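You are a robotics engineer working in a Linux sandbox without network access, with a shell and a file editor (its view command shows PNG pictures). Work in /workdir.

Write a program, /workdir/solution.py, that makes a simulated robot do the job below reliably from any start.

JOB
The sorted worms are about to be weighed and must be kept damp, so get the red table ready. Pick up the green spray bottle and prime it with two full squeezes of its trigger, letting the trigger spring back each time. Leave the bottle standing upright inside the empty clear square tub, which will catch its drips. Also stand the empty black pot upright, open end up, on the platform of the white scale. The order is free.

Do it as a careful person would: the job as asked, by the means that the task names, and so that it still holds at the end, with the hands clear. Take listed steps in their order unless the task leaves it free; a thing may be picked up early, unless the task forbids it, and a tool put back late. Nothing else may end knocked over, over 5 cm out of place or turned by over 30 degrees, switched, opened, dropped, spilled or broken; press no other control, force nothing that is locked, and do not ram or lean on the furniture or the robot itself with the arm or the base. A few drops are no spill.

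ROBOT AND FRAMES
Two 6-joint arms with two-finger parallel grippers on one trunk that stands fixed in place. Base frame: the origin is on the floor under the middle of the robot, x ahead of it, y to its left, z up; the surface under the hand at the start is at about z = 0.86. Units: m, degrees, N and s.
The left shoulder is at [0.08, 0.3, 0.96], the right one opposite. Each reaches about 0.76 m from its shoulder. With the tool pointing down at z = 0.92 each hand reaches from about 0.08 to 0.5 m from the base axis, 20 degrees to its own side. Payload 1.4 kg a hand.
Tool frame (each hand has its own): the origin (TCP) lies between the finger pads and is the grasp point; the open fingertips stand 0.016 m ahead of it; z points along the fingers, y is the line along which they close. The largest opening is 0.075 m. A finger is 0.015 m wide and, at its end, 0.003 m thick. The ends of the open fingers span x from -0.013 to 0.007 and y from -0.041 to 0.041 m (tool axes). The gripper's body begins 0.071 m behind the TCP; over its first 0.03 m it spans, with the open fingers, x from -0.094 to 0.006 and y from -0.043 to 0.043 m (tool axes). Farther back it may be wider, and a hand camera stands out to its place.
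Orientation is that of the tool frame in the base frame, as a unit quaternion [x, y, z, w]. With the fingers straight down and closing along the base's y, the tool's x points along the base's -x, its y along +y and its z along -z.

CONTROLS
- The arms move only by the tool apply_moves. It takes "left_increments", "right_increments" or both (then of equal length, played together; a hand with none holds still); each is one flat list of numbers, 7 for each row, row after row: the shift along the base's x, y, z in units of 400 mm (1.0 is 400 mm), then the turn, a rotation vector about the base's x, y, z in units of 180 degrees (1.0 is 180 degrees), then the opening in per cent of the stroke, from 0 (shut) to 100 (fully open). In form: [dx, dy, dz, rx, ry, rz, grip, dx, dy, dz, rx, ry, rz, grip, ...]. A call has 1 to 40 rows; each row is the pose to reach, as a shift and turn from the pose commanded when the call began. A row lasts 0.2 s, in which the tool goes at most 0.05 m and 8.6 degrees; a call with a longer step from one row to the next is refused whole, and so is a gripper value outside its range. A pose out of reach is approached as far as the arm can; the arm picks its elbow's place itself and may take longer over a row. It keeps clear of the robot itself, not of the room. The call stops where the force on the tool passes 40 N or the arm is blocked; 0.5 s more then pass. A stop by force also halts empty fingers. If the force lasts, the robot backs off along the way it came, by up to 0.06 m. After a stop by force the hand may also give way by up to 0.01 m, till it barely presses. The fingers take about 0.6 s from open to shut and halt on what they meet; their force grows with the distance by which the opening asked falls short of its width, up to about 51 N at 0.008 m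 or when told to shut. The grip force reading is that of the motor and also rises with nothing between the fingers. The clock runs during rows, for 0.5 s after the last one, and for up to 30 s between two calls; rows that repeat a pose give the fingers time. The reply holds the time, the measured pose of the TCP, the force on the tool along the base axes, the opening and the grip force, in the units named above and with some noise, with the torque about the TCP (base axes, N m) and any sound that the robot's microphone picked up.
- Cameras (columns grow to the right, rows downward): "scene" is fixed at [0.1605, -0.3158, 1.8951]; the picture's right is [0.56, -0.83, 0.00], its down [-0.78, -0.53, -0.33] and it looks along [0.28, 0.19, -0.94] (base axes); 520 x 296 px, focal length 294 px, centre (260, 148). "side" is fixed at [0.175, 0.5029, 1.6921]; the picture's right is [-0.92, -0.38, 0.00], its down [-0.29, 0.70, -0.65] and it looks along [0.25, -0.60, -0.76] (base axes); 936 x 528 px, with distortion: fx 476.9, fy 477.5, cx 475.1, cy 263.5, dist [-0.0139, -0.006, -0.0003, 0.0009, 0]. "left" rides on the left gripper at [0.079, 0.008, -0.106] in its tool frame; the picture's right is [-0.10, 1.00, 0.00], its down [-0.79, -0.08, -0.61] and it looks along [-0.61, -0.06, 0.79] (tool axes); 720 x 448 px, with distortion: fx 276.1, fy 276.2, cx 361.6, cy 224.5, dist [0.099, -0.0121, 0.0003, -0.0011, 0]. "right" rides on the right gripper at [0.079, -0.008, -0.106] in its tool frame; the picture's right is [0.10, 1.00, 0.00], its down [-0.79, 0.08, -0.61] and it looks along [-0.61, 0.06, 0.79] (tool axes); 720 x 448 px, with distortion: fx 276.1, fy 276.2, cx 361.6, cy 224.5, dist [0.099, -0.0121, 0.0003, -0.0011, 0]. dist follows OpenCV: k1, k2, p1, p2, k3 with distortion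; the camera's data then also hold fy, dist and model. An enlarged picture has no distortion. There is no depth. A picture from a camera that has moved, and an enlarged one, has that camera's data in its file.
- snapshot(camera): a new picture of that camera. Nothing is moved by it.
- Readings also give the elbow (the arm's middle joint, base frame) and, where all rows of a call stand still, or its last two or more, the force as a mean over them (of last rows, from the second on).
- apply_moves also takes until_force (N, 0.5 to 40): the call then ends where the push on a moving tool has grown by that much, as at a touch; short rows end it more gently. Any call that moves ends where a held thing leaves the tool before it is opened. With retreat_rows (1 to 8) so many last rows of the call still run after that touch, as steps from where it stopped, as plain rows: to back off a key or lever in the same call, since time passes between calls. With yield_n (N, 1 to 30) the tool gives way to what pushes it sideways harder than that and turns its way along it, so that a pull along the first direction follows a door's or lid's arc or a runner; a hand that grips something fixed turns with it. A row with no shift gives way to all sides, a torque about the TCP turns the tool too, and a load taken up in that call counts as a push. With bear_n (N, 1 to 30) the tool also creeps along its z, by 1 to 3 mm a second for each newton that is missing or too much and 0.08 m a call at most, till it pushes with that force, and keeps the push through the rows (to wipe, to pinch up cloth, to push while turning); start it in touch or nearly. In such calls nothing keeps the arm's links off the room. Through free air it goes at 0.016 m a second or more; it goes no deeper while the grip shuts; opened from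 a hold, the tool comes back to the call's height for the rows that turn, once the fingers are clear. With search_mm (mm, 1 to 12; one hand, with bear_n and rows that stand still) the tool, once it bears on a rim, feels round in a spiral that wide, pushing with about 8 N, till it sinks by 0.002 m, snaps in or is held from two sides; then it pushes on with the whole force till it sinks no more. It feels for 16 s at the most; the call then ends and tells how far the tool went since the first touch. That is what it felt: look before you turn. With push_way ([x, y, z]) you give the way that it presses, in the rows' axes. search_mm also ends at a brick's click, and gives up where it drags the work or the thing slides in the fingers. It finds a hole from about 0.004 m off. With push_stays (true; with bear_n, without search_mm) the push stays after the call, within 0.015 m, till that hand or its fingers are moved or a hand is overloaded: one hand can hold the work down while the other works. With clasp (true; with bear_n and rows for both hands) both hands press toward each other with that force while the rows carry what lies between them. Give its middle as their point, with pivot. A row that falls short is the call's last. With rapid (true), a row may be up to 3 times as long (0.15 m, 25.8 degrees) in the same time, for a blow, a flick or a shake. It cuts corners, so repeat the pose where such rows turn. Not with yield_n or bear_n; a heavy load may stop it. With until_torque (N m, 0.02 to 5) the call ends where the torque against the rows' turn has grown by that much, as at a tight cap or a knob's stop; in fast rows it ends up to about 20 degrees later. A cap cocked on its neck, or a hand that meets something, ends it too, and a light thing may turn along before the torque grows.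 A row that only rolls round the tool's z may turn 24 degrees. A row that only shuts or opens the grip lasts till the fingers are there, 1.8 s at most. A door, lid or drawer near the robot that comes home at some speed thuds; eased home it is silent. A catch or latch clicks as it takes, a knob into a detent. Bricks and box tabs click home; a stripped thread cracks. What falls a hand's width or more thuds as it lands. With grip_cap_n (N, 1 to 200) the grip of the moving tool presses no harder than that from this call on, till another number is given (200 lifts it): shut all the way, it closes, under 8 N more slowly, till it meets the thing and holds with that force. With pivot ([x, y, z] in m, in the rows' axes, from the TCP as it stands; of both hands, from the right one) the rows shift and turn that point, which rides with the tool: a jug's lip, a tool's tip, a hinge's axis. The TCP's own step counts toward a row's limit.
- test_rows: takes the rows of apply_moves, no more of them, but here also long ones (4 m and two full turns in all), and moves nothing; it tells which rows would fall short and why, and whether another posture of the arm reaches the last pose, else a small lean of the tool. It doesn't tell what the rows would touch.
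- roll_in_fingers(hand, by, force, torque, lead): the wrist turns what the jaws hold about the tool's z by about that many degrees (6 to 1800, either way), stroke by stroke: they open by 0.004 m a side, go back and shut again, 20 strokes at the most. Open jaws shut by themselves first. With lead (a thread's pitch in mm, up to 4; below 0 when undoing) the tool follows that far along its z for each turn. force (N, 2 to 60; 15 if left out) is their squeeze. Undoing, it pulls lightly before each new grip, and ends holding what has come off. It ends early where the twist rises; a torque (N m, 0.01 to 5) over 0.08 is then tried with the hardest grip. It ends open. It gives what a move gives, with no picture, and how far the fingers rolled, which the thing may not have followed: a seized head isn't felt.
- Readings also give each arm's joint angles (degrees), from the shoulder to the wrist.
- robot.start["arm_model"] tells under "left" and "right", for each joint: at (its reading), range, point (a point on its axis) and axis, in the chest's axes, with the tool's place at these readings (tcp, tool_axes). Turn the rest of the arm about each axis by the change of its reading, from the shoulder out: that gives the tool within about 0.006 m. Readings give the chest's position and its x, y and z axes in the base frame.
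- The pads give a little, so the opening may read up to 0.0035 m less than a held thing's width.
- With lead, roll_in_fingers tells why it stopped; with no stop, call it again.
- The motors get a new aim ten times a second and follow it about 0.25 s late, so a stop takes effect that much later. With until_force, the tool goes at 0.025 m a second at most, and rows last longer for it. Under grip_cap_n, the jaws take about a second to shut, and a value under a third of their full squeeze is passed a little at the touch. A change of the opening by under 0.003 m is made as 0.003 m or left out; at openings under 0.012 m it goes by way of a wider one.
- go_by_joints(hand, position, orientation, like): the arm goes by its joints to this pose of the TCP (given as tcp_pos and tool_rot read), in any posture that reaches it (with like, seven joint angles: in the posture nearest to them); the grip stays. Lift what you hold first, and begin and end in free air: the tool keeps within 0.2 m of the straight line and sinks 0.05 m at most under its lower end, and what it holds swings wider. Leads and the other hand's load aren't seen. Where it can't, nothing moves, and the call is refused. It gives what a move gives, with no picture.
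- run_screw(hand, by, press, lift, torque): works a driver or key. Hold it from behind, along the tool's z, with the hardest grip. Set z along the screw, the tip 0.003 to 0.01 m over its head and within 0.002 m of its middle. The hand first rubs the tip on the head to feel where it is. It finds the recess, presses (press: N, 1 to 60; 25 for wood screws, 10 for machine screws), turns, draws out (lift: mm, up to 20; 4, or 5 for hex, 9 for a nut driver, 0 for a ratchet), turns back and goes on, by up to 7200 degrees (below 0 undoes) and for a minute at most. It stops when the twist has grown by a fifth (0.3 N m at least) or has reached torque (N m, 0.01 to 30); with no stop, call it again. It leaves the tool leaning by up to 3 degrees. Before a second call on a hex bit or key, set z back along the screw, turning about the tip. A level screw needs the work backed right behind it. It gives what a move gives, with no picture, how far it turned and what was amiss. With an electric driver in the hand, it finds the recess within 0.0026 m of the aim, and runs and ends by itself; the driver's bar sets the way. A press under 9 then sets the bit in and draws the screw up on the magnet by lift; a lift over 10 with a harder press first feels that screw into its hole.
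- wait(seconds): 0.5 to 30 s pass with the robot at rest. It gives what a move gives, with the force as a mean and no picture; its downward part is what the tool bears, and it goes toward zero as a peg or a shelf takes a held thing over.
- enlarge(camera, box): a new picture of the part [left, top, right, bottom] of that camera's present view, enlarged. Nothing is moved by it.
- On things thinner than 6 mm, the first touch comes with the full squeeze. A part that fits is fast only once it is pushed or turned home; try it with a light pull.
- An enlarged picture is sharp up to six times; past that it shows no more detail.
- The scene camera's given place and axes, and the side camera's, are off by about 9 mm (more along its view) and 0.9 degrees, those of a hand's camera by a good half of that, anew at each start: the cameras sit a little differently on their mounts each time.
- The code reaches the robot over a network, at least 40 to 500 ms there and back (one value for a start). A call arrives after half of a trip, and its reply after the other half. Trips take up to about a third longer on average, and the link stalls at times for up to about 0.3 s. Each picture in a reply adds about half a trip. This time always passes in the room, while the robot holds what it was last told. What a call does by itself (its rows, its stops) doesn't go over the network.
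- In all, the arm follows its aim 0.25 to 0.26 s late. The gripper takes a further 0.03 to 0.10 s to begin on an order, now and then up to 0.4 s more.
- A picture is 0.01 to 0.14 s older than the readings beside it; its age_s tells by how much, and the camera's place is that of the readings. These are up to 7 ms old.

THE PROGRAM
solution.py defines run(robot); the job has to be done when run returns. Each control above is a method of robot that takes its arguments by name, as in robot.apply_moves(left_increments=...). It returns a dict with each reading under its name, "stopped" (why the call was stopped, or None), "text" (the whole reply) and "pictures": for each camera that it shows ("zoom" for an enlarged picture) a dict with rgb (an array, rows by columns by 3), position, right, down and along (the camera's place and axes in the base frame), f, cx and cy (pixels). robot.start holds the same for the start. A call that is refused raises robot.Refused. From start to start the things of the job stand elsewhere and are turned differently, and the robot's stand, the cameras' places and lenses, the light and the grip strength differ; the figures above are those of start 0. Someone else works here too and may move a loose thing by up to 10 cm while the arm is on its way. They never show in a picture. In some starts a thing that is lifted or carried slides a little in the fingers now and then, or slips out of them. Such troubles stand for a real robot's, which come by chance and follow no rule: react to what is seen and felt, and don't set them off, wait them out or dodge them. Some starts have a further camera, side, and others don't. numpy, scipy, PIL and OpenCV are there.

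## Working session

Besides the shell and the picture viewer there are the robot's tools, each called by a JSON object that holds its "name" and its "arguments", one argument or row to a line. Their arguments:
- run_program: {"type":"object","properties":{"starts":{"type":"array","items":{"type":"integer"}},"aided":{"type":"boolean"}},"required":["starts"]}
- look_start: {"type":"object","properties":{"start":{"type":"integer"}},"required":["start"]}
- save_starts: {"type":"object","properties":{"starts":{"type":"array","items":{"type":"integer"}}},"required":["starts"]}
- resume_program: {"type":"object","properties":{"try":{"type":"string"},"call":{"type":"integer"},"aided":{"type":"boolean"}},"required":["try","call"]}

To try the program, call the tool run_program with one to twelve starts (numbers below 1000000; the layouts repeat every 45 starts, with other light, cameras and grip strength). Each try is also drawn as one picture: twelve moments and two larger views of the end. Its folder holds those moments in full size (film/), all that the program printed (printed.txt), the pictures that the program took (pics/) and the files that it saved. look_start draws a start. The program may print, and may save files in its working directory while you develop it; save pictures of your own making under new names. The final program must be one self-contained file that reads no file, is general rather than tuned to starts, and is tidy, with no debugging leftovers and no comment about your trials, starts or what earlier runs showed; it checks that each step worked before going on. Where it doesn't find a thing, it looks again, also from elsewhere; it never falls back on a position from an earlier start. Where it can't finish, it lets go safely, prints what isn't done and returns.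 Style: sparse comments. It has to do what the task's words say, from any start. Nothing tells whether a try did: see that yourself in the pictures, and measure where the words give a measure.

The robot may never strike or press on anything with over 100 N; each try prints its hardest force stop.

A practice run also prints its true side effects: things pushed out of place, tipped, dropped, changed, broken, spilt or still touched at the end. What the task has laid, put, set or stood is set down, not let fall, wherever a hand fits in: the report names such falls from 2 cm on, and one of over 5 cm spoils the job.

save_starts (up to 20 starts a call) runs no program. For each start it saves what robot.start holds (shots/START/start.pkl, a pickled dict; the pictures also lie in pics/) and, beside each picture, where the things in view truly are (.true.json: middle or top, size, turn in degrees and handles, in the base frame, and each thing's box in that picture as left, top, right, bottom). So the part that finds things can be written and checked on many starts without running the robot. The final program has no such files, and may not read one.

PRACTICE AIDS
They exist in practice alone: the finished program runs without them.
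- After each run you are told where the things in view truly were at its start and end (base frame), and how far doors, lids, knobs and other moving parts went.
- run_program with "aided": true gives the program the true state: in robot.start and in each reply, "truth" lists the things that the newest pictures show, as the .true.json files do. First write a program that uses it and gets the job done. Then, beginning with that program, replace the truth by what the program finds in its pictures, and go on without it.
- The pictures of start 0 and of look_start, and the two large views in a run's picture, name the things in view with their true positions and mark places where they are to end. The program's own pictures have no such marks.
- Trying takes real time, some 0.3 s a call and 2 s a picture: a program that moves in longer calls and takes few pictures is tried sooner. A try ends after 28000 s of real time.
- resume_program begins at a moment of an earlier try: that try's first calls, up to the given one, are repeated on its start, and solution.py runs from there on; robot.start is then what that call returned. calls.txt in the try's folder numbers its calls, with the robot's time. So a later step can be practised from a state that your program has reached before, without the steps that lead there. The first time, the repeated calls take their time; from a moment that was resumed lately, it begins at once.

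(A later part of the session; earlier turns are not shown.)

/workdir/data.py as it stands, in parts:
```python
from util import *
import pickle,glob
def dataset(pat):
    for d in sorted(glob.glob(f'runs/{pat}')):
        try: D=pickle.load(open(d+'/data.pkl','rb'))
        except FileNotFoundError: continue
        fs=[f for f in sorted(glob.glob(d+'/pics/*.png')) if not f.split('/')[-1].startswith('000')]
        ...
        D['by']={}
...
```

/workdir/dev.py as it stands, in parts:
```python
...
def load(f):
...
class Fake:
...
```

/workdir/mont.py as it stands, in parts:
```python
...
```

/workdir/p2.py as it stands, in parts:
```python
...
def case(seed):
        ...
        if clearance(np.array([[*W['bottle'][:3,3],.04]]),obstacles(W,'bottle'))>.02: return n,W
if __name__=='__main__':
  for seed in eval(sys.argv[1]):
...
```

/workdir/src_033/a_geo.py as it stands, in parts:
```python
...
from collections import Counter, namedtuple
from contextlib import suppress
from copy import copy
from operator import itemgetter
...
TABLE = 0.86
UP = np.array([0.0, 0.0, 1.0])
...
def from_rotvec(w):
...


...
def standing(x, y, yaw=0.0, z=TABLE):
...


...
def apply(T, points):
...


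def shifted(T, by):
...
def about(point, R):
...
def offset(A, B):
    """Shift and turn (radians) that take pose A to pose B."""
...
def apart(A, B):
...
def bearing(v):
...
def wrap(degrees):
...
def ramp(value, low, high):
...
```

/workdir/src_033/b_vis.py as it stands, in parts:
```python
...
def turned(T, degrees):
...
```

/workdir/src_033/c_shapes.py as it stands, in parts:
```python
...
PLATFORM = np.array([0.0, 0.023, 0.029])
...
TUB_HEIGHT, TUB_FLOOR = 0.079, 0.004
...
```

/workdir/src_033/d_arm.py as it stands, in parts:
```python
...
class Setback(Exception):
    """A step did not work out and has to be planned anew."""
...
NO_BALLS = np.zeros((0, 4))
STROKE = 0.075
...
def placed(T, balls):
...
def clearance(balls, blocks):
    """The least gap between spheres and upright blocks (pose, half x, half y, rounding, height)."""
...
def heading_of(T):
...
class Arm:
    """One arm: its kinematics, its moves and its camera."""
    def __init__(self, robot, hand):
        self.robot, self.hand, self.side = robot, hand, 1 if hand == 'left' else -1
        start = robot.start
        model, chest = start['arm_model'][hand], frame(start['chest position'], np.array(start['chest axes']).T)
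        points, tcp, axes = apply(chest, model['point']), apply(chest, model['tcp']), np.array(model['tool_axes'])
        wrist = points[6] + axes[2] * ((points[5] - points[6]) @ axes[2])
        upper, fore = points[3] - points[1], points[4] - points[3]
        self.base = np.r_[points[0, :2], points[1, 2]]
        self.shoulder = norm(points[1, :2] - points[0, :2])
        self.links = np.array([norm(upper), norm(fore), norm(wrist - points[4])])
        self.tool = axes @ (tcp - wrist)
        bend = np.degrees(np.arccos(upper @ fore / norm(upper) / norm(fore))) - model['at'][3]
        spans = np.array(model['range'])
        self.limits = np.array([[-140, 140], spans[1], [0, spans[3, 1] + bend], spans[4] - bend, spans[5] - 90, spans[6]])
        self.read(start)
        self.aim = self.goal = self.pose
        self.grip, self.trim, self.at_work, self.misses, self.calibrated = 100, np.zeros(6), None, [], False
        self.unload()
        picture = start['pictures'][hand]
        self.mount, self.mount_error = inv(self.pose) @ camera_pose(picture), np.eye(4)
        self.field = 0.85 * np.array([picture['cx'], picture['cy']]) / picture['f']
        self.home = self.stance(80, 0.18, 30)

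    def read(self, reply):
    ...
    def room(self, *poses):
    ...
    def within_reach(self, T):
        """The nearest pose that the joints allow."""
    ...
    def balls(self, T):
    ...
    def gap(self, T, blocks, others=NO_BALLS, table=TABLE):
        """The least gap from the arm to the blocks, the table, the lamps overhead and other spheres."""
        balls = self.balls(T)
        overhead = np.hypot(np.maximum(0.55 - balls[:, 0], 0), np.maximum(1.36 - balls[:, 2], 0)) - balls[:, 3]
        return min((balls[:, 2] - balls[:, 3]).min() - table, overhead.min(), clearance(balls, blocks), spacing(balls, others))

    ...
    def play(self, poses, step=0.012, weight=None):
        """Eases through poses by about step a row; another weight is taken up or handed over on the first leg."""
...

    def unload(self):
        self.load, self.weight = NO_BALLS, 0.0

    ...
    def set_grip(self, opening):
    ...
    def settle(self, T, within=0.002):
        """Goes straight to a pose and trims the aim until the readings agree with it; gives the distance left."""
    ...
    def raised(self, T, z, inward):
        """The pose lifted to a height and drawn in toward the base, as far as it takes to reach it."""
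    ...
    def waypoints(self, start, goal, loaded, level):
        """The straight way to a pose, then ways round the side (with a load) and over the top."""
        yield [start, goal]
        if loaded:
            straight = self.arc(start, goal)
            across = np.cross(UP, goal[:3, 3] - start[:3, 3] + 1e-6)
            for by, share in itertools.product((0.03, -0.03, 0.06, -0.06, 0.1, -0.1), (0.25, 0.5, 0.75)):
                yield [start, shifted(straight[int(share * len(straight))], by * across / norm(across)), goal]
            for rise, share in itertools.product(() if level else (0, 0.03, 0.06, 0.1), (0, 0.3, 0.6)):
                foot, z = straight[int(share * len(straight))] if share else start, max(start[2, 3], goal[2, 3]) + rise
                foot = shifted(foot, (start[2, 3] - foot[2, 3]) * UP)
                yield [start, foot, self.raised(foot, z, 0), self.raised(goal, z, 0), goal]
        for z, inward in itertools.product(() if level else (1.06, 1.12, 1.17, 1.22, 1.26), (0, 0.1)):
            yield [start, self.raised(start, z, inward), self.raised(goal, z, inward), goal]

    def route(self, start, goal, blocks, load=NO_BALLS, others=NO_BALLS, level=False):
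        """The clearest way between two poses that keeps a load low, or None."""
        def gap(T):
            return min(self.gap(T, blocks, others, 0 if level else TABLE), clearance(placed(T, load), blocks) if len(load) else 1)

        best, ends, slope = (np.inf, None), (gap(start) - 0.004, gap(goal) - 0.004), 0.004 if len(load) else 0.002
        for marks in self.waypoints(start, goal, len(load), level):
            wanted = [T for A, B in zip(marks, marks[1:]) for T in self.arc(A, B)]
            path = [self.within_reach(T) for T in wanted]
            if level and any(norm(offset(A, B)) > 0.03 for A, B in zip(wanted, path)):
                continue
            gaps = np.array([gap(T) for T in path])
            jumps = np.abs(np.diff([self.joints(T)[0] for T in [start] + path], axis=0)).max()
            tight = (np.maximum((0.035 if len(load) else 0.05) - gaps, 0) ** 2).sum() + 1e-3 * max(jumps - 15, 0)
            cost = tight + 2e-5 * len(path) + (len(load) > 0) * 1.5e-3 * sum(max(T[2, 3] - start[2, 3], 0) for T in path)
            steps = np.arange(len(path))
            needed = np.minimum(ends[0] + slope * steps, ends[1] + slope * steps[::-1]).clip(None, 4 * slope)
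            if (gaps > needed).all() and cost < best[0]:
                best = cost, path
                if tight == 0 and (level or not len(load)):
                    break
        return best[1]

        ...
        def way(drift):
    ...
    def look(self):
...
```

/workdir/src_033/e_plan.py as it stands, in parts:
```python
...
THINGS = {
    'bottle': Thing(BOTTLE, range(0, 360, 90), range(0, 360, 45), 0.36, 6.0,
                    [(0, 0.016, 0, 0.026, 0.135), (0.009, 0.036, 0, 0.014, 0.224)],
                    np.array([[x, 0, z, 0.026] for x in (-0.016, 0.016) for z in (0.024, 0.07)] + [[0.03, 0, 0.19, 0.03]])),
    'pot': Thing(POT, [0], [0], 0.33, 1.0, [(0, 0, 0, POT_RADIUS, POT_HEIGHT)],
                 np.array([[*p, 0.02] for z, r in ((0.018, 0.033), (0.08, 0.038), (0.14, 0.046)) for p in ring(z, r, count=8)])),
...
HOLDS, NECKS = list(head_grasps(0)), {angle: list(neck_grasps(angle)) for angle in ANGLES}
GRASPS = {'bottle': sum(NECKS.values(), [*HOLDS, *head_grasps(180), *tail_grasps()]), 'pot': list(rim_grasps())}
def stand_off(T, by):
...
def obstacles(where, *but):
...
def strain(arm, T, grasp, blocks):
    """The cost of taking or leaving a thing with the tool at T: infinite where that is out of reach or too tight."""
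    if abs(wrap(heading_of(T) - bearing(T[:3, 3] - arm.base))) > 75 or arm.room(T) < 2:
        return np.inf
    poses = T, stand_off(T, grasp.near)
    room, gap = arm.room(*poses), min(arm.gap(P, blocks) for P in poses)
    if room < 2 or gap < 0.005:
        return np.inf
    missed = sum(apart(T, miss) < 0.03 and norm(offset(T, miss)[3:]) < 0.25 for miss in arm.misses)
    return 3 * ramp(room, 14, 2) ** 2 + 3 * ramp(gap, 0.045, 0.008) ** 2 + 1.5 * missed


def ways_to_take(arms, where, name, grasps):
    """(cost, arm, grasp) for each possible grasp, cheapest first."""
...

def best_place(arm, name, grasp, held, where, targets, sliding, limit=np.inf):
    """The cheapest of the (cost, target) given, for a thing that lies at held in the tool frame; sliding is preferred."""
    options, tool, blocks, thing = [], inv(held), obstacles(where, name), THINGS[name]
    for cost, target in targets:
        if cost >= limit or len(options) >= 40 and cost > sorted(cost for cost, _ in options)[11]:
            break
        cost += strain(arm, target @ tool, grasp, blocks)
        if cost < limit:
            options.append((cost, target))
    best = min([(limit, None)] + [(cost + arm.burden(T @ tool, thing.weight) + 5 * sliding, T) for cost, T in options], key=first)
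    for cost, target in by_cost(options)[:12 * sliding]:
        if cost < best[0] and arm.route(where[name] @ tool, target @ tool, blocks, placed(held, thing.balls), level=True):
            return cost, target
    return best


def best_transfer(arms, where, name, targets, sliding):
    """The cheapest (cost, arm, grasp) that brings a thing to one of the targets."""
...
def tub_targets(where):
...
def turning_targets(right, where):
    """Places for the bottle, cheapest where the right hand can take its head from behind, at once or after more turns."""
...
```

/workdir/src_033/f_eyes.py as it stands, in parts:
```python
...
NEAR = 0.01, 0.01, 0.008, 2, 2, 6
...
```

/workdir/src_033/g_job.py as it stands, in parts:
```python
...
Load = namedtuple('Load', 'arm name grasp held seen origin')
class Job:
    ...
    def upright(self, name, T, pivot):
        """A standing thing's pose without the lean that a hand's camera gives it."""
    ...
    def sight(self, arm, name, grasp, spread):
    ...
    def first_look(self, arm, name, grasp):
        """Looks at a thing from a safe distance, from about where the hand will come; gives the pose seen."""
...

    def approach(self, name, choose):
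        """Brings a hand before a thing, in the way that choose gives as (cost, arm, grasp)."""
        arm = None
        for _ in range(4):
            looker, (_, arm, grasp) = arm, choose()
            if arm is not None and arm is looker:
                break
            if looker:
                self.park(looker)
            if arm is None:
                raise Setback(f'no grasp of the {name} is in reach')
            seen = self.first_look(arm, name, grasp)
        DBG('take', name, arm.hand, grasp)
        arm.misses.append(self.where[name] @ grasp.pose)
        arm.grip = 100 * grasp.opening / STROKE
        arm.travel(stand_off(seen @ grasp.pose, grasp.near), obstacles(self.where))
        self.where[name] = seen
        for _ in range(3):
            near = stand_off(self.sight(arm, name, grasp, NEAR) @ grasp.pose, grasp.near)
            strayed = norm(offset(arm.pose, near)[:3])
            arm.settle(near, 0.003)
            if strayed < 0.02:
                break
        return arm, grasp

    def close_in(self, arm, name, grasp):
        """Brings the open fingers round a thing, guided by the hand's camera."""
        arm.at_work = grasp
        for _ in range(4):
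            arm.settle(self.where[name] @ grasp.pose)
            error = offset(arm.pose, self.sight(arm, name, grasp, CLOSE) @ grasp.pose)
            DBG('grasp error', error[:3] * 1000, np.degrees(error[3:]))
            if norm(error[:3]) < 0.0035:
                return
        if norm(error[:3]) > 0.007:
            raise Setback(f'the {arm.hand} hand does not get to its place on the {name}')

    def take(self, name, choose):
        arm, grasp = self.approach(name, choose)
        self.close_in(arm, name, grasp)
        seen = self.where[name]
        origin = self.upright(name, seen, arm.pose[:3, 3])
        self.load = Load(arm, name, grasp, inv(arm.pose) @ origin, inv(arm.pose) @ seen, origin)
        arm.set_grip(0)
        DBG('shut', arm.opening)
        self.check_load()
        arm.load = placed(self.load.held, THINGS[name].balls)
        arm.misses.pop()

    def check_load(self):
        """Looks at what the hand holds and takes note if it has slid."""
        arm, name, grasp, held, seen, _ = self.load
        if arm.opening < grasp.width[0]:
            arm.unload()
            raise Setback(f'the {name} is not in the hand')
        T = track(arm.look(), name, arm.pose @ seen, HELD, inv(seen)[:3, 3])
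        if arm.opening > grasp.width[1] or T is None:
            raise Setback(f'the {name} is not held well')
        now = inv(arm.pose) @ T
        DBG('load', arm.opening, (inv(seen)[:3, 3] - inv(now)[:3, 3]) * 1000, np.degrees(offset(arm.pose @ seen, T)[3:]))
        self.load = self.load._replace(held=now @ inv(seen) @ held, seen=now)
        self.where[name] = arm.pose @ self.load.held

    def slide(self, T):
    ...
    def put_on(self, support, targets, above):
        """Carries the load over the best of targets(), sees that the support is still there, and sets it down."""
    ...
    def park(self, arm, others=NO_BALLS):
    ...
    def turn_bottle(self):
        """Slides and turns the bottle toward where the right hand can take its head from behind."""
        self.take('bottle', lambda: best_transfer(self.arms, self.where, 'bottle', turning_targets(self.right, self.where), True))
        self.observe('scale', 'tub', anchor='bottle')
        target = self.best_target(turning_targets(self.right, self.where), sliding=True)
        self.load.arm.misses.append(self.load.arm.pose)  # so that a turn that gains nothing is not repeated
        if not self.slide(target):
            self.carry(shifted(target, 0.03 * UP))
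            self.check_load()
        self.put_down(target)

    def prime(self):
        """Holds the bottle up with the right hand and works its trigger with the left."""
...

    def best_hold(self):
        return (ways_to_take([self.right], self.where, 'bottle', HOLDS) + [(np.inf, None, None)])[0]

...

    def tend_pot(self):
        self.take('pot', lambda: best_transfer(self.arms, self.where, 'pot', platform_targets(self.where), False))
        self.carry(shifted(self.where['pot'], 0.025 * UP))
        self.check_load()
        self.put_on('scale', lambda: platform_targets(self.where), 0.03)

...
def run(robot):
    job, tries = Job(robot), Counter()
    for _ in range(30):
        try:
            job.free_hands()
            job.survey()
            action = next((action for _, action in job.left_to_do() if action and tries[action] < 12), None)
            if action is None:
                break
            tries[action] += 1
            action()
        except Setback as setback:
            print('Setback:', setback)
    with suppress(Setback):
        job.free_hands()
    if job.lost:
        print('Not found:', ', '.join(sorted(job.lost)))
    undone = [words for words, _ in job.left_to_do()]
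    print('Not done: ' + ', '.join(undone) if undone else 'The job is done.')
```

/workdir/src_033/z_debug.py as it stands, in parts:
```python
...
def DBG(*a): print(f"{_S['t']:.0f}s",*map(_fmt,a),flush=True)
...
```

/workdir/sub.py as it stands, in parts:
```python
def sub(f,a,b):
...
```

```bash
cd /workdir && export OMP_NUM_THREADS=1 OPENBLAS_NUM_THREADS=1 && python3 - <<'E'
from sub import sub
sub('d_arm.py',"np.maximum(1.36 - balls[:, 2], 0)","np.maximum(1.385 - balls[:, 2], 0)")
sub('d_arm.py',"0.004 if len(load) else 0.002","0.004 if level else 0.002")
sub('d_arm.py',"""            for rise, share in itertools.product(() if level else (0, 0.03, 0.06, 0.1), (0, 0.3, 0.6)):""","""            for rise, share, inward in itertools.product(() if level else (0, 0.03, 0.06, 0.1), (0, 0.3, 0.6), (0, 0.04)):""")
sub('d_arm.py',"yield [start, foot, self.raised(foot, z, 0), self.raised(goal, z, 0), goal]","yield [start, foot, self.raised(foot, z, inward), self.raised(goal, z, 0), goal]")
E
cat > p3.py <<'E'
# whole job on a kinematic stand-in: finds dead ends of the planning
import dev,io,contextlib
from dev import *
from p2 import case
G=dev.__dict__
class World: pass
w=World()
def lev(name,T):
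    if name=='pot' and apart(T,w.W['scale'])<.1: return TABLE+PLATFORM[2]
    if name=='bottle' and apart(T,w.W['tub'])<.08: return TABLE+TUB_FLOOR
    return TABLE
def observe(self,*names,anchor=None,lookouts=None):
    for n in names: self.where[n]=shifted(w.W[n],np.r_[w.rng.normal(0,.004,2),0]); 
    if 'bottle' in names: self.where['bottle']=turned(self.where['bottle'],w.rng.normal(0,2))
    return set()
def track(arm,name,expected,spread,pivot):
    T=w.W[name]; p=apply(T,pivot)
    return shifted(about(p,from_rotvec(w.err[arm.hand][3:]))@T,w.err[arm.hand][:3]+w.rng.normal(0,.0005,3))
def send(self,rows):
    job=w.job; old=self.pose; self.aim=rows[-1]; self.pose=self.within_reach(self.goal); w.rows+=len(rows)
    if self.grip==0:
        if job.load and job.load.arm is self:
            self.opening=np.mean(job.load.grasp.width)
            if w.held is None: w.held=inv(self.pose)@w.W[job.load.name]; w.name=job.load.name; w.arm=self; w.log.append(f"[{self.hand[0]} {w.name[0]} z{job.load.grasp.pose[2,3]:.2f} a{wrap(heading_of(job.load.grasp.pose)):.0f}")
            w.W[w.name]=self.pose@w.held
        else: self.opening=.048
    else:
        self.opening=self.grip*STROKE/100
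        if w.held is not None and w.arm is self:
            T=w.W[w.name]; w.W[w.name]=standing(*T[:2,3],bearing(T[:,0]),lev(w.name,T)); w.held=None; w.log[-1]+=f">{T[0,3]:.2f},{T[1,3]:.2f}]"
    return dict(text='click')
def lower(self,T): self.play([T],.005,0.0)
_route=Arm.route
def travel(self,goal,blocks,others=NO_BALLS,weight=None,level=False):
    start=self.goal if level or weight in(None,self.weight) else shifted(self.goal,.012*UP)
    path=self.route(start,goal,blocks,self.load,others,level)
    if path is None: raise Setback(f'no way {self.hand} {sys._getframe(1).f_code.co_name}<{sys._getframe(2).f_code.co_name}')
    g=min(min(self.gap(T,blocks,others,0 if level else TABLE),clearance(placed(T,self.load),blocks) if len(self.load) else 1) for T in path)
    if g<.008: w.log.append(f'!{g*1000:.0f}mm:{sys._getframe(1).f_code.co_name}')
    if len(self.load) and not level and w.job.load.name=='bottle' and w.job.load.grasp.pose[2,3]<.18: w.log.append('NECKLIFT')
    self.trim=np.zeros(6); self.play([start]+path+[goal],.02,weight)
class Look:
    def __init__(s,*a): pass
    def candidates(s,*a): return []
    def confirms(s,*a): return True
_init=Job.__init__
def init(self,robot): _init(self,robot); w.job=self; self.where=dict(w.W)
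Job.__init__=init; Job.observe=observe; G['track']=track; G['Lookout']=Look; Arm.send=send; Arm.lower=lower; Arm.travel=travel; Arm.look=lambda s:s
Arm.calibrate=lambda s:setattr(s,'calibrated',True)
def say(*a): w.log.append(' '.join(map(str,a)))
G['print']=say
if __name__=='__main__':
  for seed in eval(sys.argv[1]):
    n,w.W=case(seed); w.rng=np.random.default_rng(seed); w.held=None; w.log=[]; w.rows=0
    w.err={h:np.r_[w.rng.normal(0,.003,2),w.rng.normal(.008,.009),np.radians(w.rng.normal(0,2,3))] for h in('left','right')}
    t0=time.time(); run(Fake(n))
    s=' '.join(w.log).replace('Setback:','SB').replace('The job is done.','OK')
    sys.stdout.write(f'{seed} {n} {time.time()-t0:.0f}s {s[:330]} {"" if s.endswith("OK") else "FAIL"}\n'); sys.stdout.flush()
E
cat > par.sh <<'E'
#!/bin/bash
# par.sh script a b : runs range(a,b) on two cores
export OMP_NUM_THREADS=1 OPENBLAS_NUM_THREADS=1
python3 $1 "range($2,$3,2)" > /tmp/a.txt 2>&1 & python3 $1 "range($2+1,$3,2)" > /tmp/b.txt 2>&1; wait; cat /tmp/a.txt /tmp/b.txt | sort -n > /tmp/par.txt
E
chmod +x par.sh; ./par.sh p3.py 0 42; grep -c OK /tmp/par.txt; grep 'SB\|FAIL\|!\|NECK\|Error' /tmp/par.txt
```

```text
41
2 2 19s !3mm:approach [r b z0.14 a-90>0.72,-0.23] [r b z0.20 a0>0.52,-0.25] [l p z0.15 a0>0.56,0.07] OK 
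9 10 6s SB no grasp of the bottle is in reach [r b z0.20 a0>0.49,-0.26] [l p z0.15 a0>0.47,0.09] OK 
14 15 26s [r b z0.14 a-130 NECKLIFT>0.48,0.15] [r b z0.14 a-70>0.48,0.19] [r b z0.20 a0>0.54,-0.26] [l p z0.15 a0>0.56,0.02] OK 
18 20 17s SB no grasp of the bottle is in reach SB no grasp of the bottle is in reach SB no grasp of the bottle is in reach SB no grasp of the bottle is in reach SB no grasp of the bottle is in reach SB no grasp of the bottle is in reach SB no grasp of the bottle is in reach SB no grasp of the bottle is in reach SB no grasp of the bottle  FAIL
29 31 13s SB no grasp of the bottle is in reach [r b z0.20 a0>0.72,-0.09] [r b z0.20 a0>0.53,-0.24] [l p z0.15 a0>0.50,0.07] OK 
```

```bash
cd /workdir && export OMP_NUM_THREADS=1 OPENBLAS_NUM_THREADS=1 && python3 - <<'E'
from sub import sub
import re
sub('a_geo.py',"from contextlib import suppress\n","from contextlib import contextmanager, suppress\n")
sub('d_arm.py',"""    def unload(self):""","""    @contextmanager
    def attempt(self, T):
        \"\"\"Notes a grasp pose as a miss if the work on it fails, so that another is preferred next time.\"\"\"
        try:
            yield
        except Setback:
            self.misses.append(T)
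            raise

    def unload(self):""")
s=open('src/g_job.py').read()
a=s.index("    def approach(self"); b=s.index("    def close_in(")
s=s[:a]+'''    def approach(self, arm, name, grasp, seen):
        """Brings the open hand close before a thing that its camera has seen."""
        arm.grip = 100 * grasp.opening / STROKE
        arm.travel(stand_off(seen @ grasp.pose, grasp.near), obstacles(self.where))
        self.where[name] = seen
        for _ in range(3):
            near = stand_off(self.sight(arm, name, grasp, NEAR) @ grasp.pose, grasp.near)
            strayed = norm(offset(arm.pose, near)[:3])
            arm.settle(near, 0.003)
            if strayed < 0.02:
                break

'''+s[b:]
a=s.index("    def take(self"); b=s.index("    def check_load(")
s=s[:a]+'''    def take(self, name, choose):
        """Grasps a thing in the way that choose gives as (cost, arm, grasp), asking again after a first look."""
        arm = None
        for _ in range(4):
            looker, (_, arm, grasp) = arm, choose()
            if arm is None:
                raise Setback(f'no grasp of the {name} is in reach')
            if arm is looker:
                break
            if looker:
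                self.park(looker)
            with arm.attempt(self.where[name] @ grasp.pose):
                seen = self.first_look(arm, name, grasp)
        DBG('take', name, arm.hand, grasp)
        with arm.attempt(self.where[name] @ grasp.pose):
            self.approach(arm, name, grasp, seen)
            self.close_in(arm, name, grasp)
            seen = self.where[name]
            origin = self.upright(name, seen, arm.pose[:3, 3])
            self.load = Load(arm, name, grasp, inv(arm.pose) @ origin, inv(arm.pose) @ seen, origin)
            arm.set_grip(0)
            DBG('shut', arm.opening)
            self.check_load()
        arm.load = placed(self.load.held, THINGS[name].balls)

'''+s[b:]
a=s.index("    def best_hold(self"); b=s.index("    def tend_pot(")
s=s[:a]+'''    def bottle_grasp(self):
        """The right hand's hold for priming if that is easy, else a grasp with which to turn the bottle."""
        holds = ways_to_take([self.right], self.where, 'bottle', HOLDS)
        if holds and holds[0][0] < (2.5 if self.right.goal is self.right.home else 5):
            return holds[0]
        return best_transfer(self.arms, self.where, 'bottle', turning_targets(self.right, self.where), True)

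    def tend_bottle(self):
        self.take('bottle', self.bottle_grasp)
        if self.load.arm is self.left or not any(self.load.grasp is hold for hold in HOLDS):
            self.turn_bottle()
            return
        if self.squeezes < 2:
            self.prime()
        self.put_on('tub', lambda: tub_targets(self.where), TUB_HEIGHT + 0.025)

'''+s[b:]
s=s.replace("""        self.take('bottle', lambda: best_transfer(self.arms, self.where, 'bottle', turning_targets(self.right, self.where), True))
""","")
open('src/g_job.py','w').write(s)
E
./par.sh p3.py 0 84; grep -c 'OK' /tmp/par.txt; grep 'SB\|FAIL\|!\|NECK\|Error' /tmp/par.txt
```

```text
Still running in the background as job /tmp/bash_jobs.1000/2f59f4c9fbb3 (pid 7752).
```

```bash
cat /tmp/bash_jobs.1000/2f59f4c9fbb3/stdout /tmp/bash_jobs.1000/2f59f4c9fbb3/stderr
```

```text
83
2 2 18s !3mm:approach [r b z0.14 a-90>0.72,-0.23] [r b z0.20 a0>0.52,-0.25] [l p z0.15 a0>0.56,0.07] OK 
14 15 26s [r b z0.14 a-130 NECKLIFT>0.48,0.15] [r b z0.14 a-70>0.48,0.19] [r b z0.20 a0>0.54,-0.26] [l p z0.15 a0>0.56,0.02] OK 
44 2 23s SB no grasp of the bottle is in reach SB no grasp of the bottle is in reach SB no grasp of the bottle is in reach SB no grasp of the bottle is in reach SB no grasp of the bottle is in reach SB no grasp of the bottle is in reach SB no grasp of the bottle is in reach SB no grasp of the bottle is in reach SB no grasp of the bottle  FAIL
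49 8 11s SB no grasp of the bottle is in reach [r b z0.14 a50>0.69,-0.18] [r b z0.20 a0>0.56,-0.39] [l p z0.15 a0>0.55,-0.05] OK 
56 15 24s [r b z0.14 a-130 NECKLIFT>0.48,0.14] [r b z0.14 a-70>0.48,0.14] [r b z0.20 a0>0.52,-0.27] [l p z0.15 a0>0.58,0.01] OK 
```

```bash
cd /workdir && export OMP_NUM_THREADS=1 OPENBLAS_NUM_THREADS=1 && python3 - <<'E'
from sub import sub
sub('g_job.py',"""        arm = None
        for _ in range(4):
            looker, (_, arm, grasp) = arm, choose()
            if arm is None:
                raise Setback(f'no grasp of the {name} is in reach')
            if arm is looker:
""","""        arm = None
        for _ in range(4):
            looker, (_, arm, grasp) = arm, choose()
            if arm is None:
                if looker:
                    raise Setback(f'no grasp of the {name} is in reach')
                arm, grasp = nearest_grasp(self.arms, self.where[name], GRASPS[name])
            if arm is looker:
""")
sub('e_plan.py',"""def best_place(""","""def nearest_grasp(arms, T, grasps):
    \"\"\"The arm and grasp that come closest to reaching a thing.\"\"\"
    return min(itertools.product(arms, grasps), key=lambda way: norm(apply(T @ way[1].pose, -way[0].tool) - way[0].base))


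def best_place(""")
E
python3 p3.py '[44,49]'; python3 build.py
cat > x_noside.py <<'E'

_run2=run
def run(robot):
    robot.start['pictures'].pop('side',None)
    _run2(robot)
E
python3 build.py x_noside.py
```

```text
44 2 39s SB no grasp of the bottle is in reach SB no grasp of the bottle is in reach SB no grasp of the bottle is in reach SB no grasp of the bottle is in reach SB no grasp of the bottle is in reach SB no grasp of the bottle is in reach SB no grasp of the bottle is in reach SB no grasp of the bottle is in reach SB no grasp of the bottle  FAIL
49 8 9s [r b z0.14 a50>0.69,-0.18] [r b z0.20 a0>0.56,-0.40] [l p z0.15 a0>0.55,-0.06] OK 
```

```bash
cd /workdir && export OMP_NUM_THREADS=1 OPENBLAS_NUM_THREADS=1 && cat > q1.py <<'E'
from dev import *
from p2 import case
for seed in (2,44):
  n,W=case(seed); R=Arm(Fake(n),'right'); B=obstacles(W,'bottle'); print({k:T[:2,3] for k,T in W.items()},norm((W['bottle'][:3,3]-R.base)[:2]))
  for a in (-80,-90,-100,-110,-120):
    print(a,[(int(R.room(W['bottle']@g.pose)),int(1000*R.gap(W['bottle']@g.pose,B)),int(1000*R.gap(stand_off(W['bottle']@g.pose,g.near),B))) for g in NECKS[a]])
E
python3 q1.py
```

```text
{'bottle': array([ 0.8249, -0.1702]), 'pot': array([0.439, 0.328]), 'scale': array([0.5956, 0.0487]), 'tub': array([ 0.522, -0.243])} 0.7758581656935126
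-80 [(-19, 34, 0), (-11, 10, 12), (-8, 27, -3), (-3, 9, 4)]
-90 [(-7, 34, -7), (1, 20, 6), (3, 35, -11), (9, 22, -2)]
-100 [(-2, 34, -6), (6, 23, 6), (9, 35, -10), (15, 22, -1)]
-110 [(-2, 33, 0), (6, 23, 12), (9, 35, -4), (15, 22, 3)]
-120 [(-9, 32, 11), (-1, 8, 22), (1, 35, 7), (7, 21, 15)]
{'bottle': array([ 0.8423, -0.169 ]), 'pot': array([0.4429, 0.3416]), 'scale': array([0.6055, 0.0556]), 'tub': array([ 0.5174, -0.2552])} 0.7931721566646862
-80 [(-36, 30, 23), (-28, 7, 21), (-25, 23, 20), (-20, 6, 20)]
-90 [(-24, 30, 17), (-16, 7, 23), (-13, 23, 13), (-7, 6, 21)]
-100 [(-19, 30, 18), (-10, 7, 23), (-7, 23, 14), (-1, 6, 22)]
-110 [(-19, 30, 24), (-11, 6, 23), (-7, 22, 20), (-2, 6, 22)]
-120 [(-26, 29, 36), (-18, 5, 22), (-15, 21, 32), (-9, 5, 21)]
```

```bash
cd /workdir && export OMP_NUM_THREADS=1 OPENBLAS_NUM_THREADS=1 && python3 - <<'E'
from sub import sub
sub('e_plan.py',"if room < 2 or gap < 0.005:","if room < 2 or gap < -0.006:")
sub('e_plan.py',"3 * ramp(gap, 0.045, 0.008) ** 2 + 1.5 * missed","3 * ramp(gap, 0.045, 0.008) ** 2 + 30 * ramp(gap, 0.007, -0.006) + 1.5 * missed")
E
python3 p3.py '[2,14]'; python3 build.py x_noside.py
```

```text
2 2 15s !3mm:approach [r b z0.14 a-90>0.72,-0.23] [r b z0.20 a0>0.52,-0.25] [l p z0.15 a0>0.56,0.07] OK 
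14 15 19s [r b z0.14 a-130 NECKLIFT>0.48,0.15] [r b z0.14 a-70>0.48,0.19] [r b z0.20 a0>0.54,-0.26] [l p z0.15 a0>0.56,0.02] OK 
```

{"name": "run_program", "arguments": {
  "starts": [47,46,53,54,48,49,51,55,56,57,79,85],
  "aided": true
}}

```text
start 47: the program ran to its end; ended at 312 s after 191 calls; force stops 0; side effects: none; picture: runs/034_start47/film.png
truly, at the start (base frame, m): water mister middle [0.821, -0.161, 0.972], turned -67.0 degrees; water mister trigger middle [0.809, -0.133, 1.04], turned to -0.0 degrees (shut 0.0, open 20.0); weigh tub top [0.522, -0.243, 0.864], turned 109.0 degrees; black pot middle [0.439, 0.328, 0.936], turned -95.0 degrees; scale platform top [0.587, 0.07, 0.889], turned 22.0 degrees; scale middle [0.596, 0.047, 0.875], turned 22.0 degrees; clear weighing tub middle [0.522, -0.243, 0.899], turned 109.0 degrees; scale power key middle [0.547, -0.047, 0.882], slid to -0.0 (shut 0.0, open 0.002); tare key middle [0.697, 0.015, 0.882], slid to -0.0 (shut 0.0, open 0.002)
truly, at the end (base frame, m): water mister middle [0.535, -0.239, 0.976], turned -129.0 degrees; water mister trigger middle [0.554, -0.216, 1.044], turned to -0.0 degrees (shut 0.0, open 20.0); weigh tub top [0.522, -0.243, 0.864], turned 109.0 degrees; black pot middle [0.596, 0.065, 0.966], turned -137.0 degrees; scale platform top [0.587, 0.07, 0.889], turned 22.0 degrees
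truly, parts that move: water mister trigger turns from 0 (shut) to 20 (open) degrees: -0 at the start, -0 to 20 on the way, -0 at the end; scale power key slides from 0 (shut) to 2 (open) mm: -0 at the start, -0 to -0 on the way, -0 at the end; tare key slides from 0 (shut) to 2 (open) mm: -0 at the start, -0 to -0 on the way, -0 at the end; small lamp turns from -30 (shut) to 30 (open) degrees: 0 at the start, 0 to 0 on the way, 0 at the end; big lamp turns from -30 (shut) to 30 (open) degrees: -0 at the start, -0 to -0 on the way, -0 at the end; small lamp knob turns from 0 (shut) to 90 (open) degrees: 90 at the start, 90 to 90 on the way, 90 at the end
The job is done.

start 46: the program ran to its end; ended at 783 s after 437 calls; force stops 0; side effects: none; picture: runs/034_start46/film.png
truly, at the start (base frame, m): water mister middle [0.824, -0.174, 0.972], turned -100.0 degrees; water mister trigger middle [0.83, -0.143, 1.04], turned to -0.0 degrees (shut 0.0, open 20.0); weigh tub top [0.535, -0.436, 0.864], turned 11.0 degrees; black pot middle [0.481, 0.341, 0.936], turned -45.0 degrees; scale platform top [0.713, 0.089, 0.889], turned 105.0 degrees; clear weighing tub middle [0.535, -0.436, 0.899], turned 11.0 degrees
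truly, at the end (base frame, m): water mister middle [0.671, -0.14, 0.972], turned -109.0 degrees; water mister trigger middle [0.681, -0.111, 1.04], turned to -0.0 degrees (shut 0.0, open 20.0); weigh tub top [0.535, -0.436, 0.864], turned 11.0 degrees; black pot middle [0.713, 0.089, 0.966], turned -91.0 degrees; scale platform top [0.713, 0.089, 0.889], turned 105.0 degrees
truly, parts that move: water mister trigger turns from 0 (shut) to 20 (open) degrees: -0 at the start, -0 to -0 on the way, -0 at the end; scale power key slides from 0 (shut) to 2 (open) mm: -0 at the start, -0 to -0 on the way, -0 at the end; tare key slides from 0 (shut) to 2 (open) mm: -0 at the start, -0 to -0 on the way, -0 at the end; small lamp turns from -30 (shut) to 30 (open) degrees: 0 at the start, 0 to 0 on the way, 0 at the end
Not done: prime the bottle, stand the bottle in the tub

start 53: the program ran to its end; ended at 336 s after 209 calls; force stops 0; side effects: none; picture: runs/034_start53/film.png
truly, at the start (base frame, m): water mister middle [0.816, -0.102, 0.972], turned 152.0 degrees; water mister trigger middle [0.843, -0.116, 1.04], turned to -0.0 degrees (shut 0.0, open 20.0); weigh tub top [0.555, -0.378, 0.864], turned 115.0 degrees; black pot middle [0.583, 0.282, 0.936], turned -131.0 degrees; scale platform top [0.553, -0.055, 0.889], turned -123.0 degrees; tare key middle [0.432, -0.072, 0.882], slid to -0.0 (shut 0.0, open 0.002); clear weighing tub middle [0.555, -0.378, 0.899], turned 115.0 degrees; scale power key middle [0.521, 0.064, 0.882], slid to -0.0 (shut 0.0, open 0.002); scale middle [0.533, -0.042, 0.875], turned -123.0 degrees
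truly, at the end (base frame, m): water mister middle [0.573, -0.376, 0.976], turned -151.0 degrees; water mister trigger middle [0.6, -0.361, 1.044], turned to -0.0 degrees (shut 0.0, open 20.0); weigh tub top [0.556, -0.378, 0.864], turned 115.0 degrees; black pot middle [0.559, -0.06, 0.966], turned 171.0 degrees; scale platform top [0.553, -0.055, 0.889], turned -123.0 degrees
truly, parts that move: water mister trigger turns from 0 (shut) to 20 (open) degrees: -0 at the start, -0 to 20 on the way, -0 at the end; tare key slides from 0 (shut) to 2 (open) mm: -0 at the start, -0 to -0 on the way, -0 at the end; scale power key slides from 0 (shut) to 2 (open) mm: -0 at the start, -0 to -0 on the way, -0 at the end; small lamp turns from -30 (shut) to 30 (open) degrees: 0 at the start, 0 to 0 on the way, 0 at the end; small lamp knob turns from 0 (shut) to 90 (open) degrees: 90 at the start, 90 to 90 on the way, 90 at the end
The job is done.

start 54: the program ran to its end; ended at 252 s after 151 calls; force stops 0; side effects: none; picture: runs/034_start54/film.png
truly, at the start (base frame, m): water mister middle [0.7, 0.139, 0.972], turned -170.0 degrees; water mister trigger middle [0.731, 0.144, 1.04], turned to -0.0 degrees (shut 0.0, open 20.0); weigh tub top [0.377, -0.141, 0.864], turned 36.0 degrees; black pot middle [0.391, 0.546, 0.936], turned 175.0 degrees; scale platform top [0.621, 0.366, 0.889], turned 170.0 degrees; clear weighing tub middle [0.377, -0.141, 0.899], turned 36.0 degrees; tare key middle [0.557, 0.471, 0.882], slid to -0.0 (shut 0.0, open 0.002); scale middle [0.625, 0.389, 0.875], turned 170.0 degrees; scale power key middle [0.717, 0.443, 0.882], slid to -0.0 (shut 0.0, open 0.002)
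truly, at the end (base frame, m): water mister middle [0.366, -0.121, 0.976], turned -115.0 degrees; water mister trigger middle [0.379, -0.093, 1.044], turned to -0.0 degrees (shut 0.0, open 20.0); weigh tub top [0.378, -0.141, 0.864], turned 36.0 degrees; black pot middle [0.625, 0.362, 0.966], turned 140.0 degrees; scale platform top [0.621, 0.366, 0.889], turned 170.0 degrees
truly, parts that move: water mister trigger turns from 0 (shut) to 20 (open) degrees: -0 at the start, -0 to 20 on the way, -0 at the end; tare key slides from 0 (shut) to 2 (open) mm: -0 at the start, -0 to -0 on the way, -0 at the end; scale power key slides from 0 (shut) to 2 (open) mm: -0 at the start, -0 to -0 on the way, -0 at the end; small lamp turns from -30 (shut) to 30 (open) degrees: 0 at the start, 0 to 0 on the way, 0 at the end; small lamp knob turns from 0 (shut) to 90 (open) degrees: 90 at the start, 90 to 90 on the way, 90 at the end
The job is done.

start 48: the program ran to its end; ended at 292 s after 196 calls; force stops 0; side effects: none; picture: runs/034_start48/film.png
truly, at the start (base frame, m): water mister middle [0.744, -0.107, 0.972], turned 8.0 degrees; water mister trigger middle [0.713, -0.111, 1.04], turned to -0.0 degrees (shut 0.0, open 20.0); weigh tub top [0.462, -0.33, 0.864], turned -96.0 degrees; black pot middle [0.383, 0.167, 0.936], turned 9.0 degrees; scale platform top [0.652, 0.076, 0.889], turned 98.0 degrees; clear weighing tub middle [0.462, -0.33, 0.899], turned -96.0 degrees
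truly, at the end (base frame, m): water mister middle [0.461, -0.328, 0.976], turned -150.0 degrees; water mister trigger middle [0.487, -0.313, 1.044], turned to -0.0 degrees (shut 0.0, open 20.0); weigh tub top [0.463, -0.33, 0.864], turned -95.0 degrees; black pot middle [0.66, 0.077, 0.966], turned -21.0 degrees; scale platform top [0.652, 0.076, 0.889], turned 98.0 degrees
truly, parts that move: water mister trigger turns from 0 (shut) to 20 (open) degrees: -0 at the start, -0 to 20 on the way, -0 at the end; scale power key slides from 0 (shut) to 2 (open) mm: -0 at the start, -0 to -0 on the way, -0 at the end; small lamp turns from -30 (shut) to 30 (open) degrees: 0 at the start, 0 to 0 on the way, 0 at the end; tare key slides from 0 (shut) to 2 (open) mm: -0 at the start, -0 to -0 on the way, -0 at the end
The job is done.

start 49: the program ran to its end; ended at 299 s after 210 calls; force stops 0; side effects: none; picture: runs/034_start49/film.png
truly, at the start (base frame, m): water mister middle [0.624, -0.137, 0.972], turned 107.0 degrees; water mister trigger middle [0.633, -0.167, 1.04], turned to -0.0 degrees (shut 0.0, open 20.0); weigh tub top [0.571, -0.307, 0.864], turned 86.0 degrees; black pot middle [0.458, 0.278, 0.936], turned -85.0 degrees; scale platform top [0.698, 0.123, 0.889], turned -1.0 degrees; clear weighing tub middle [0.571, -0.307, 0.899], turned 86.0 degrees; scale power key middle [0.615, 0.033, 0.882], slid to -0.0 (shut 0.0, open 0.002); scale middle [0.698, 0.1, 0.875], turned -1.0 degrees
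truly, at the end (base frame, m): water mister middle [0.579, -0.291, 0.976], turned -120.0 degrees; water mister trigger middle [0.594, -0.264, 1.044], turned to -0.0 degrees (shut 0.0, open 20.0); weigh tub top [0.571, -0.307, 0.864], turned 86.0 degrees; black pot middle [0.698, 0.125, 0.966], turned -122.0 degrees; scale platform top [0.698, 0.123, 0.889], turned -1.0 degrees
truly, parts that move: water mister trigger turns from 0 (shut) to 20 (open) degrees: -0 at the start, -0 to 20 on the way, -0 at the end; scale power key slides from 0 (shut) to 2 (open) mm: -0 at the start, -0 to -0 on the way, -0 at the end; tare key slides from 0 (shut) to 2 (open) mm: -0 at the start, -0 to -0 on the way, -0 at the end; small lamp turns from -30 (shut) to 30 (open) degrees: 0 at the start, 0 to 0 on the way, 0 at the end; small lamp knob turns from 0 (shut) to 90 (open) degrees: 90 at the start, 90 to 90 on the way, 90 at the end; big lamp turns from -30 (shut) to 30 (open) degrees: -0 at the start, -0 to -0 on the way, -0 at the end; big lamp knob turns from 0 (shut) to 90 (open) degrees: 90 at the start, 90 to 90 on the way, 90 at the end
The job is done.

start 51: the program ran to its end; ended at 360 s after 210 calls; force stops 0; side effects: none; picture: runs/034_start51/film.png
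truly, at the start (base frame, m): water mister middle [0.653, -0.07, 0.972], turned -39.0 degrees; water mister trigger middle [0.63, -0.05, 1.04], turned to -0.0 degrees (shut 0.0, open 20.0); weigh tub top [0.512, -0.291, 0.864], turned 109.0 degrees; black pot middle [0.443, 0.186, 0.936], turned 96.0 degrees; scale platform top [0.778, 0.149, 0.889], turned -99.0 degrees; clear weighing tub middle [0.512, -0.291, 0.899], turned 109.0 degrees; scale power key middle [0.699, 0.243, 0.882], slid to -0.0 (shut 0.0, open 0.002); tare key middle [0.674, 0.083, 0.882], slid to -0.0 (shut 0.0, open 0.002)
truly, at the end (base frame, m): water mister middle [0.523, -0.291, 0.976], turned -138.0 degrees; water mister trigger middle [0.546, -0.271, 1.044], turned to -0.0 degrees (shut 0.0, open 20.0); weigh tub top [0.513, -0.291, 0.864], turned 109.0 degrees; black pot middle [0.765, 0.138, 0.966], turned 14.0 degrees; scale platform top [0.778, 0.149, 0.889], turned -99.0 degrees
truly, parts that move: water mister trigger turns from 0 (shut) to 20 (open) degrees: -0 at the start, -0 to 20 on the way, -0 at the end; scale power key slides from 0 (shut) to 2 (open) mm: -0 at the start, -0 to -0 on the way, -0 at the end; tare key slides from 0 (shut) to 2 (open) mm: -0 at the start, -0 to -0 on the way, -0 at the end; small lamp turns from -30 (shut) to 30 (open) degrees: 0 at the start, 0 to 0 on the way, 0 at the end
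The job is done.

start 55: the program ran to its end; ended at 306 s after 208 calls; force stops 0; side effects: none; picture: runs/034_start55/film.png
truly, at the start (base frame, m): water mister middle [0.641, -0.054, 0.972], turned -101.0 degrees; water mister trigger middle [0.647, -0.024, 1.04], turned to -0.0 degrees (shut 0.0, open 20.0); weigh tub top [0.497, -0.251, 0.864], turned -66.0 degrees; black pot middle [0.491, 0.338, 0.936], turned 159.0 degrees; scale platform top [0.466, 0.079, 0.889], turned -126.0 degrees; scale power key middle [0.438, 0.198, 0.882], slid to -0.0 (shut 0.0, open 0.002); clear weighing tub middle [0.497, -0.251, 0.899], turned -66.0 degrees; tare key middle [0.344, 0.067, 0.882], slid to -0.0 (shut 0.0, open 0.002); scale middle [0.447, 0.093, 0.875], turned -126.0 degrees
truly, at the end (base frame, m): water mister middle [0.491, -0.226, 0.976], turned -118.0 degrees; water mister trigger middle [0.506, -0.199, 1.044], turned to -0.0 degrees (shut 0.0, open 20.0); weigh tub top [0.497, -0.251, 0.864], turned -66.0 degrees; black pot middle [0.466, 0.093, 0.966], turned 144.0 degrees; scale platform top [0.466, 0.079, 0.889], turned -126.0 degrees
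truly, parts that move: water mister trigger turns from 0 (shut) to 20 (open) degrees: -0 at the start, -0 to 20 on the way, -0 at the end; scale power key slides from 0 (shut) to 2 (open) mm: -0 at the start, -0 to -0 on the way, -0 at the end; tare key slides from 0 (shut) to 2 (open) mm: -0 at the start, -0 to -0 on the way, -0 at the end; small lamp turns from -30 (shut) to 30 (open) degrees: 0 at the start, 0 to 0 on the way, 0 at the end; big lamp turns from -30 (shut) to 30 (open) degrees: -0 at the start, -0 to -0 on the way, -0 at the end; small lamp knob turns from 0 (shut) to 90 (open) degrees: 90 at the start, 90 to 90 on the way, 90 at the end
The job is done.

start 56: the program ran to its end; ended at 240 s after 156 calls; force stops 0; side effects: none; picture: runs/034_start56/film.png
truly, at the start (base frame, m): water mister middle [0.563, -0.086, 0.972], turned 87.0 degrees; water mister trigger middle [0.561, -0.117, 1.04], turned to -0.0 degrees (shut 0.0, open 20.0); weigh tub top [0.46, -0.277, 0.864], turned -27.0 degrees; black pot middle [0.518, 0.409, 0.936], turned -170.0 degrees; scale platform top [0.595, 0.142, 0.889], turned 1.0 degrees; clear weighing tub middle [0.46, -0.277, 0.899], turned -27.0 degrees; scale power key middle [0.515, 0.049, 0.882], slid to -0.0 (shut 0.0, open 0.002); scale middle [0.595, 0.119, 0.875], turned 1.0 degrees
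truly, at the end (base frame, m): water mister middle [0.463, -0.261, 0.976], turned -131.0 degrees; water mister trigger middle [0.483, -0.237, 1.044], turned to -0.0 degrees (shut 0.0, open 20.0); weigh tub top [0.46, -0.277, 0.864], turned -27.0 degrees; black pot middle [0.593, 0.143, 0.966], turned 154.0 degrees; scale platform top [0.595, 0.142, 0.889], turned 1.0 degrees
truly, parts that move: water mister trigger turns from 0 (shut) to 20 (open) degrees: -0 at the start, -0 to 20 on the way, -0 at the end; scale power key slides from 0 (shut) to 2 (open) mm: -0 at the start, -0 to -0 on the way, -0 at the end; tare key slides from 0 (shut) to 2 (open) mm: -0 at the start, -0 to -0 on the way, -0 at the end; small lamp turns from -30 (shut) to 30 (open) degrees: 0 at the start, 0 to 0 on the way, 0 at the end
The job is done.

start 57: the program ran to its end; ended at 205 s after 114 calls; force stops 0; side effects: none; picture: runs/034_start57/film.png
truly, at the start (base frame, m): water mister middle [0.74, -0.225, 0.972], turned 173.0 degrees; water mister trigger middle [0.771, -0.229, 1.04], turned to -0.0 degrees (shut 0.0, open 20.0); weigh tub top [0.455, -0.407, 0.864], turned -31.0 degrees; black pot middle [0.451, 0.196, 0.936], turned -11.0 degrees; scale platform top [0.671, 0.046, 0.889], turned 67.0 degrees; clear weighing tub middle [0.455, -0.407, 0.899], turned -31.0 degrees; scale power key middle [0.724, -0.065, 0.882], slid to -0.0 (shut 0.0, open 0.002); scale middle [0.693, 0.036, 0.875], turned 67.0 degrees
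truly, at the end (base frame, m): water mister middle [0.478, -0.4, 0.976], turned -150.0 degrees; water mister trigger middle [0.505, -0.385, 1.044], turned to -0.0 degrees (shut 0.0, open 20.0); weigh tub top [0.456, -0.407, 0.864], turned -31.0 degrees; black pot middle [0.676, 0.053, 0.966], turned -37.0 degrees; scale platform top [0.671, 0.046, 0.889], turned 67.0 degrees
truly, parts that move: water mister trigger turns from 0 (shut) to 20 (open) degrees: -0 at the start, -0 to 20 on the way, -0 at the end; scale power key slides from 0 (shut) to 2 (open) mm: -0 at the start, -0 to -0 on the way, -0 at the end; tare key slides from 0 (shut) to 2 (open) mm: -0 at the start, -0 to -0 on the way, -0 at the end; small lamp turns from -30 (shut) to 30 (open) degrees: 0 at the start, 0 to 0 on the way, 0 at the end
The job is done.

start 79: the program ran to its end; ended at 334 s after 211 calls; force stops 0; side effects: none; picture: runs/034_start79/film.png
truly, at the start (base frame, m): water mister middle [0.828, -0.16, 0.972], turned -157.0 degrees; water mister trigger middle [0.856, -0.148, 1.04], turned to -0.0 degrees (shut 0.0, open 20.0); weigh tub top [0.569, -0.282, 0.864], turned 174.0 degrees; black pot middle [0.437, 0.264, 0.936], turned 100.0 degrees; scale platform top [0.763, 0.108, 0.889], turned 27.0 degrees; clear weighing tub middle [0.569, -0.282, 0.899], turned 174.0 degrees
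truly, at the end (base frame, m): water mister middle [0.578, -0.275, 0.976], turned -120.0 degrees; water mister trigger middle [0.593, -0.248, 1.044], turned to -0.0 degrees (shut 0.0, open 20.0); weigh tub top [0.569, -0.282, 0.864], turned 174.0 degrees; black pot middle [0.764, 0.103, 0.966], turned 136.0 degrees; scale platform top [0.763, 0.108, 0.889], turned 27.0 degrees
truly, parts that move: water mister trigger turns from 0 (shut) to 20 (open) degrees: -0 at the start, -0 to 20 on the way, -0 at the end; scale power key slides from 0 (shut) to 2 (open) mm: -0 at the start, -0 to -0 on the way, -0 at the end; tare key slides from 0 (shut) to 2 (open) mm: -0 at the start, -0 to -0 on the way, -0 at the end; small lamp turns from -30 (shut) to 30 (open) degrees: 0 at the start, 0 to 0 on the way, 0 at the end
The job is done.

start 85: the program ran to its end; ended at 315 s after 159 calls; force stops 0; side effects: none; picture: runs/034_start85/film.png
truly, at the start (base frame, m): water mister middle [0.799, -0.093, 0.972], turned 89.0 degrees; water mister trigger middle [0.798, -0.124, 1.04], turned to -0.0 degrees (shut 0.0, open 20.0); weigh tub top [0.549, -0.255, 0.864], turned -59.0 degrees; black pot middle [0.663, 0.349, 0.936], turned -13.0 degrees; scale platform top [0.504, 0.078, 0.889], turned 40.0 degrees; clear weighing tub middle [0.549, -0.255, 0.899], turned -59.0 degrees; scale middle [0.519, 0.059, 0.875], turned 40.0 degrees; scale power key middle [0.502, -0.045, 0.882], slid to -0.0 (shut 0.0, open 0.002); tare key middle [0.626, 0.059, 0.882], slid to -0.0 (shut 0.0, open 0.002)
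truly, at the end (base frame, m): water mister middle [0.56, -0.255, 0.976], turned -131.0 degrees; water mister trigger middle [0.58, -0.232, 1.044], turned to -0.0 degrees (shut 0.0, open 20.0); weigh tub top [0.55, -0.255, 0.864], turned -59.0 degrees; black pot middle [0.506, 0.072, 0.966], turned -16.0 degrees; scale platform top [0.504, 0.078, 0.889], turned 40.0 degrees
truly, parts that move: water mister trigger turns from 0 (shut) to 20 (open) degrees: -0 at the start, -0 to 20 on the way, -0 at the end; scale power key slides from 0 (shut) to 2 (open) mm: -0 at the start, -0 to -0 on the way, -0 at the end; tare key slides from 0 (shut) to 2 (open) mm: -0 at the start, -0 to -0 on the way, -0 at the end; big lamp turns from -30 (shut) to 30 (open) degrees: -0 at the start, -0 to -0 on the way, -0 at the end; small lamp turns from -30 (shut) to 30 (open) degrees: 0 at the start, 0 to 0 on the way, 0 at the end; big lamp knob turns from 0 (shut) to 90 (open) degrees: 90 at the start, 90 to 90 on the way, 90 at the end
The job is done.
```

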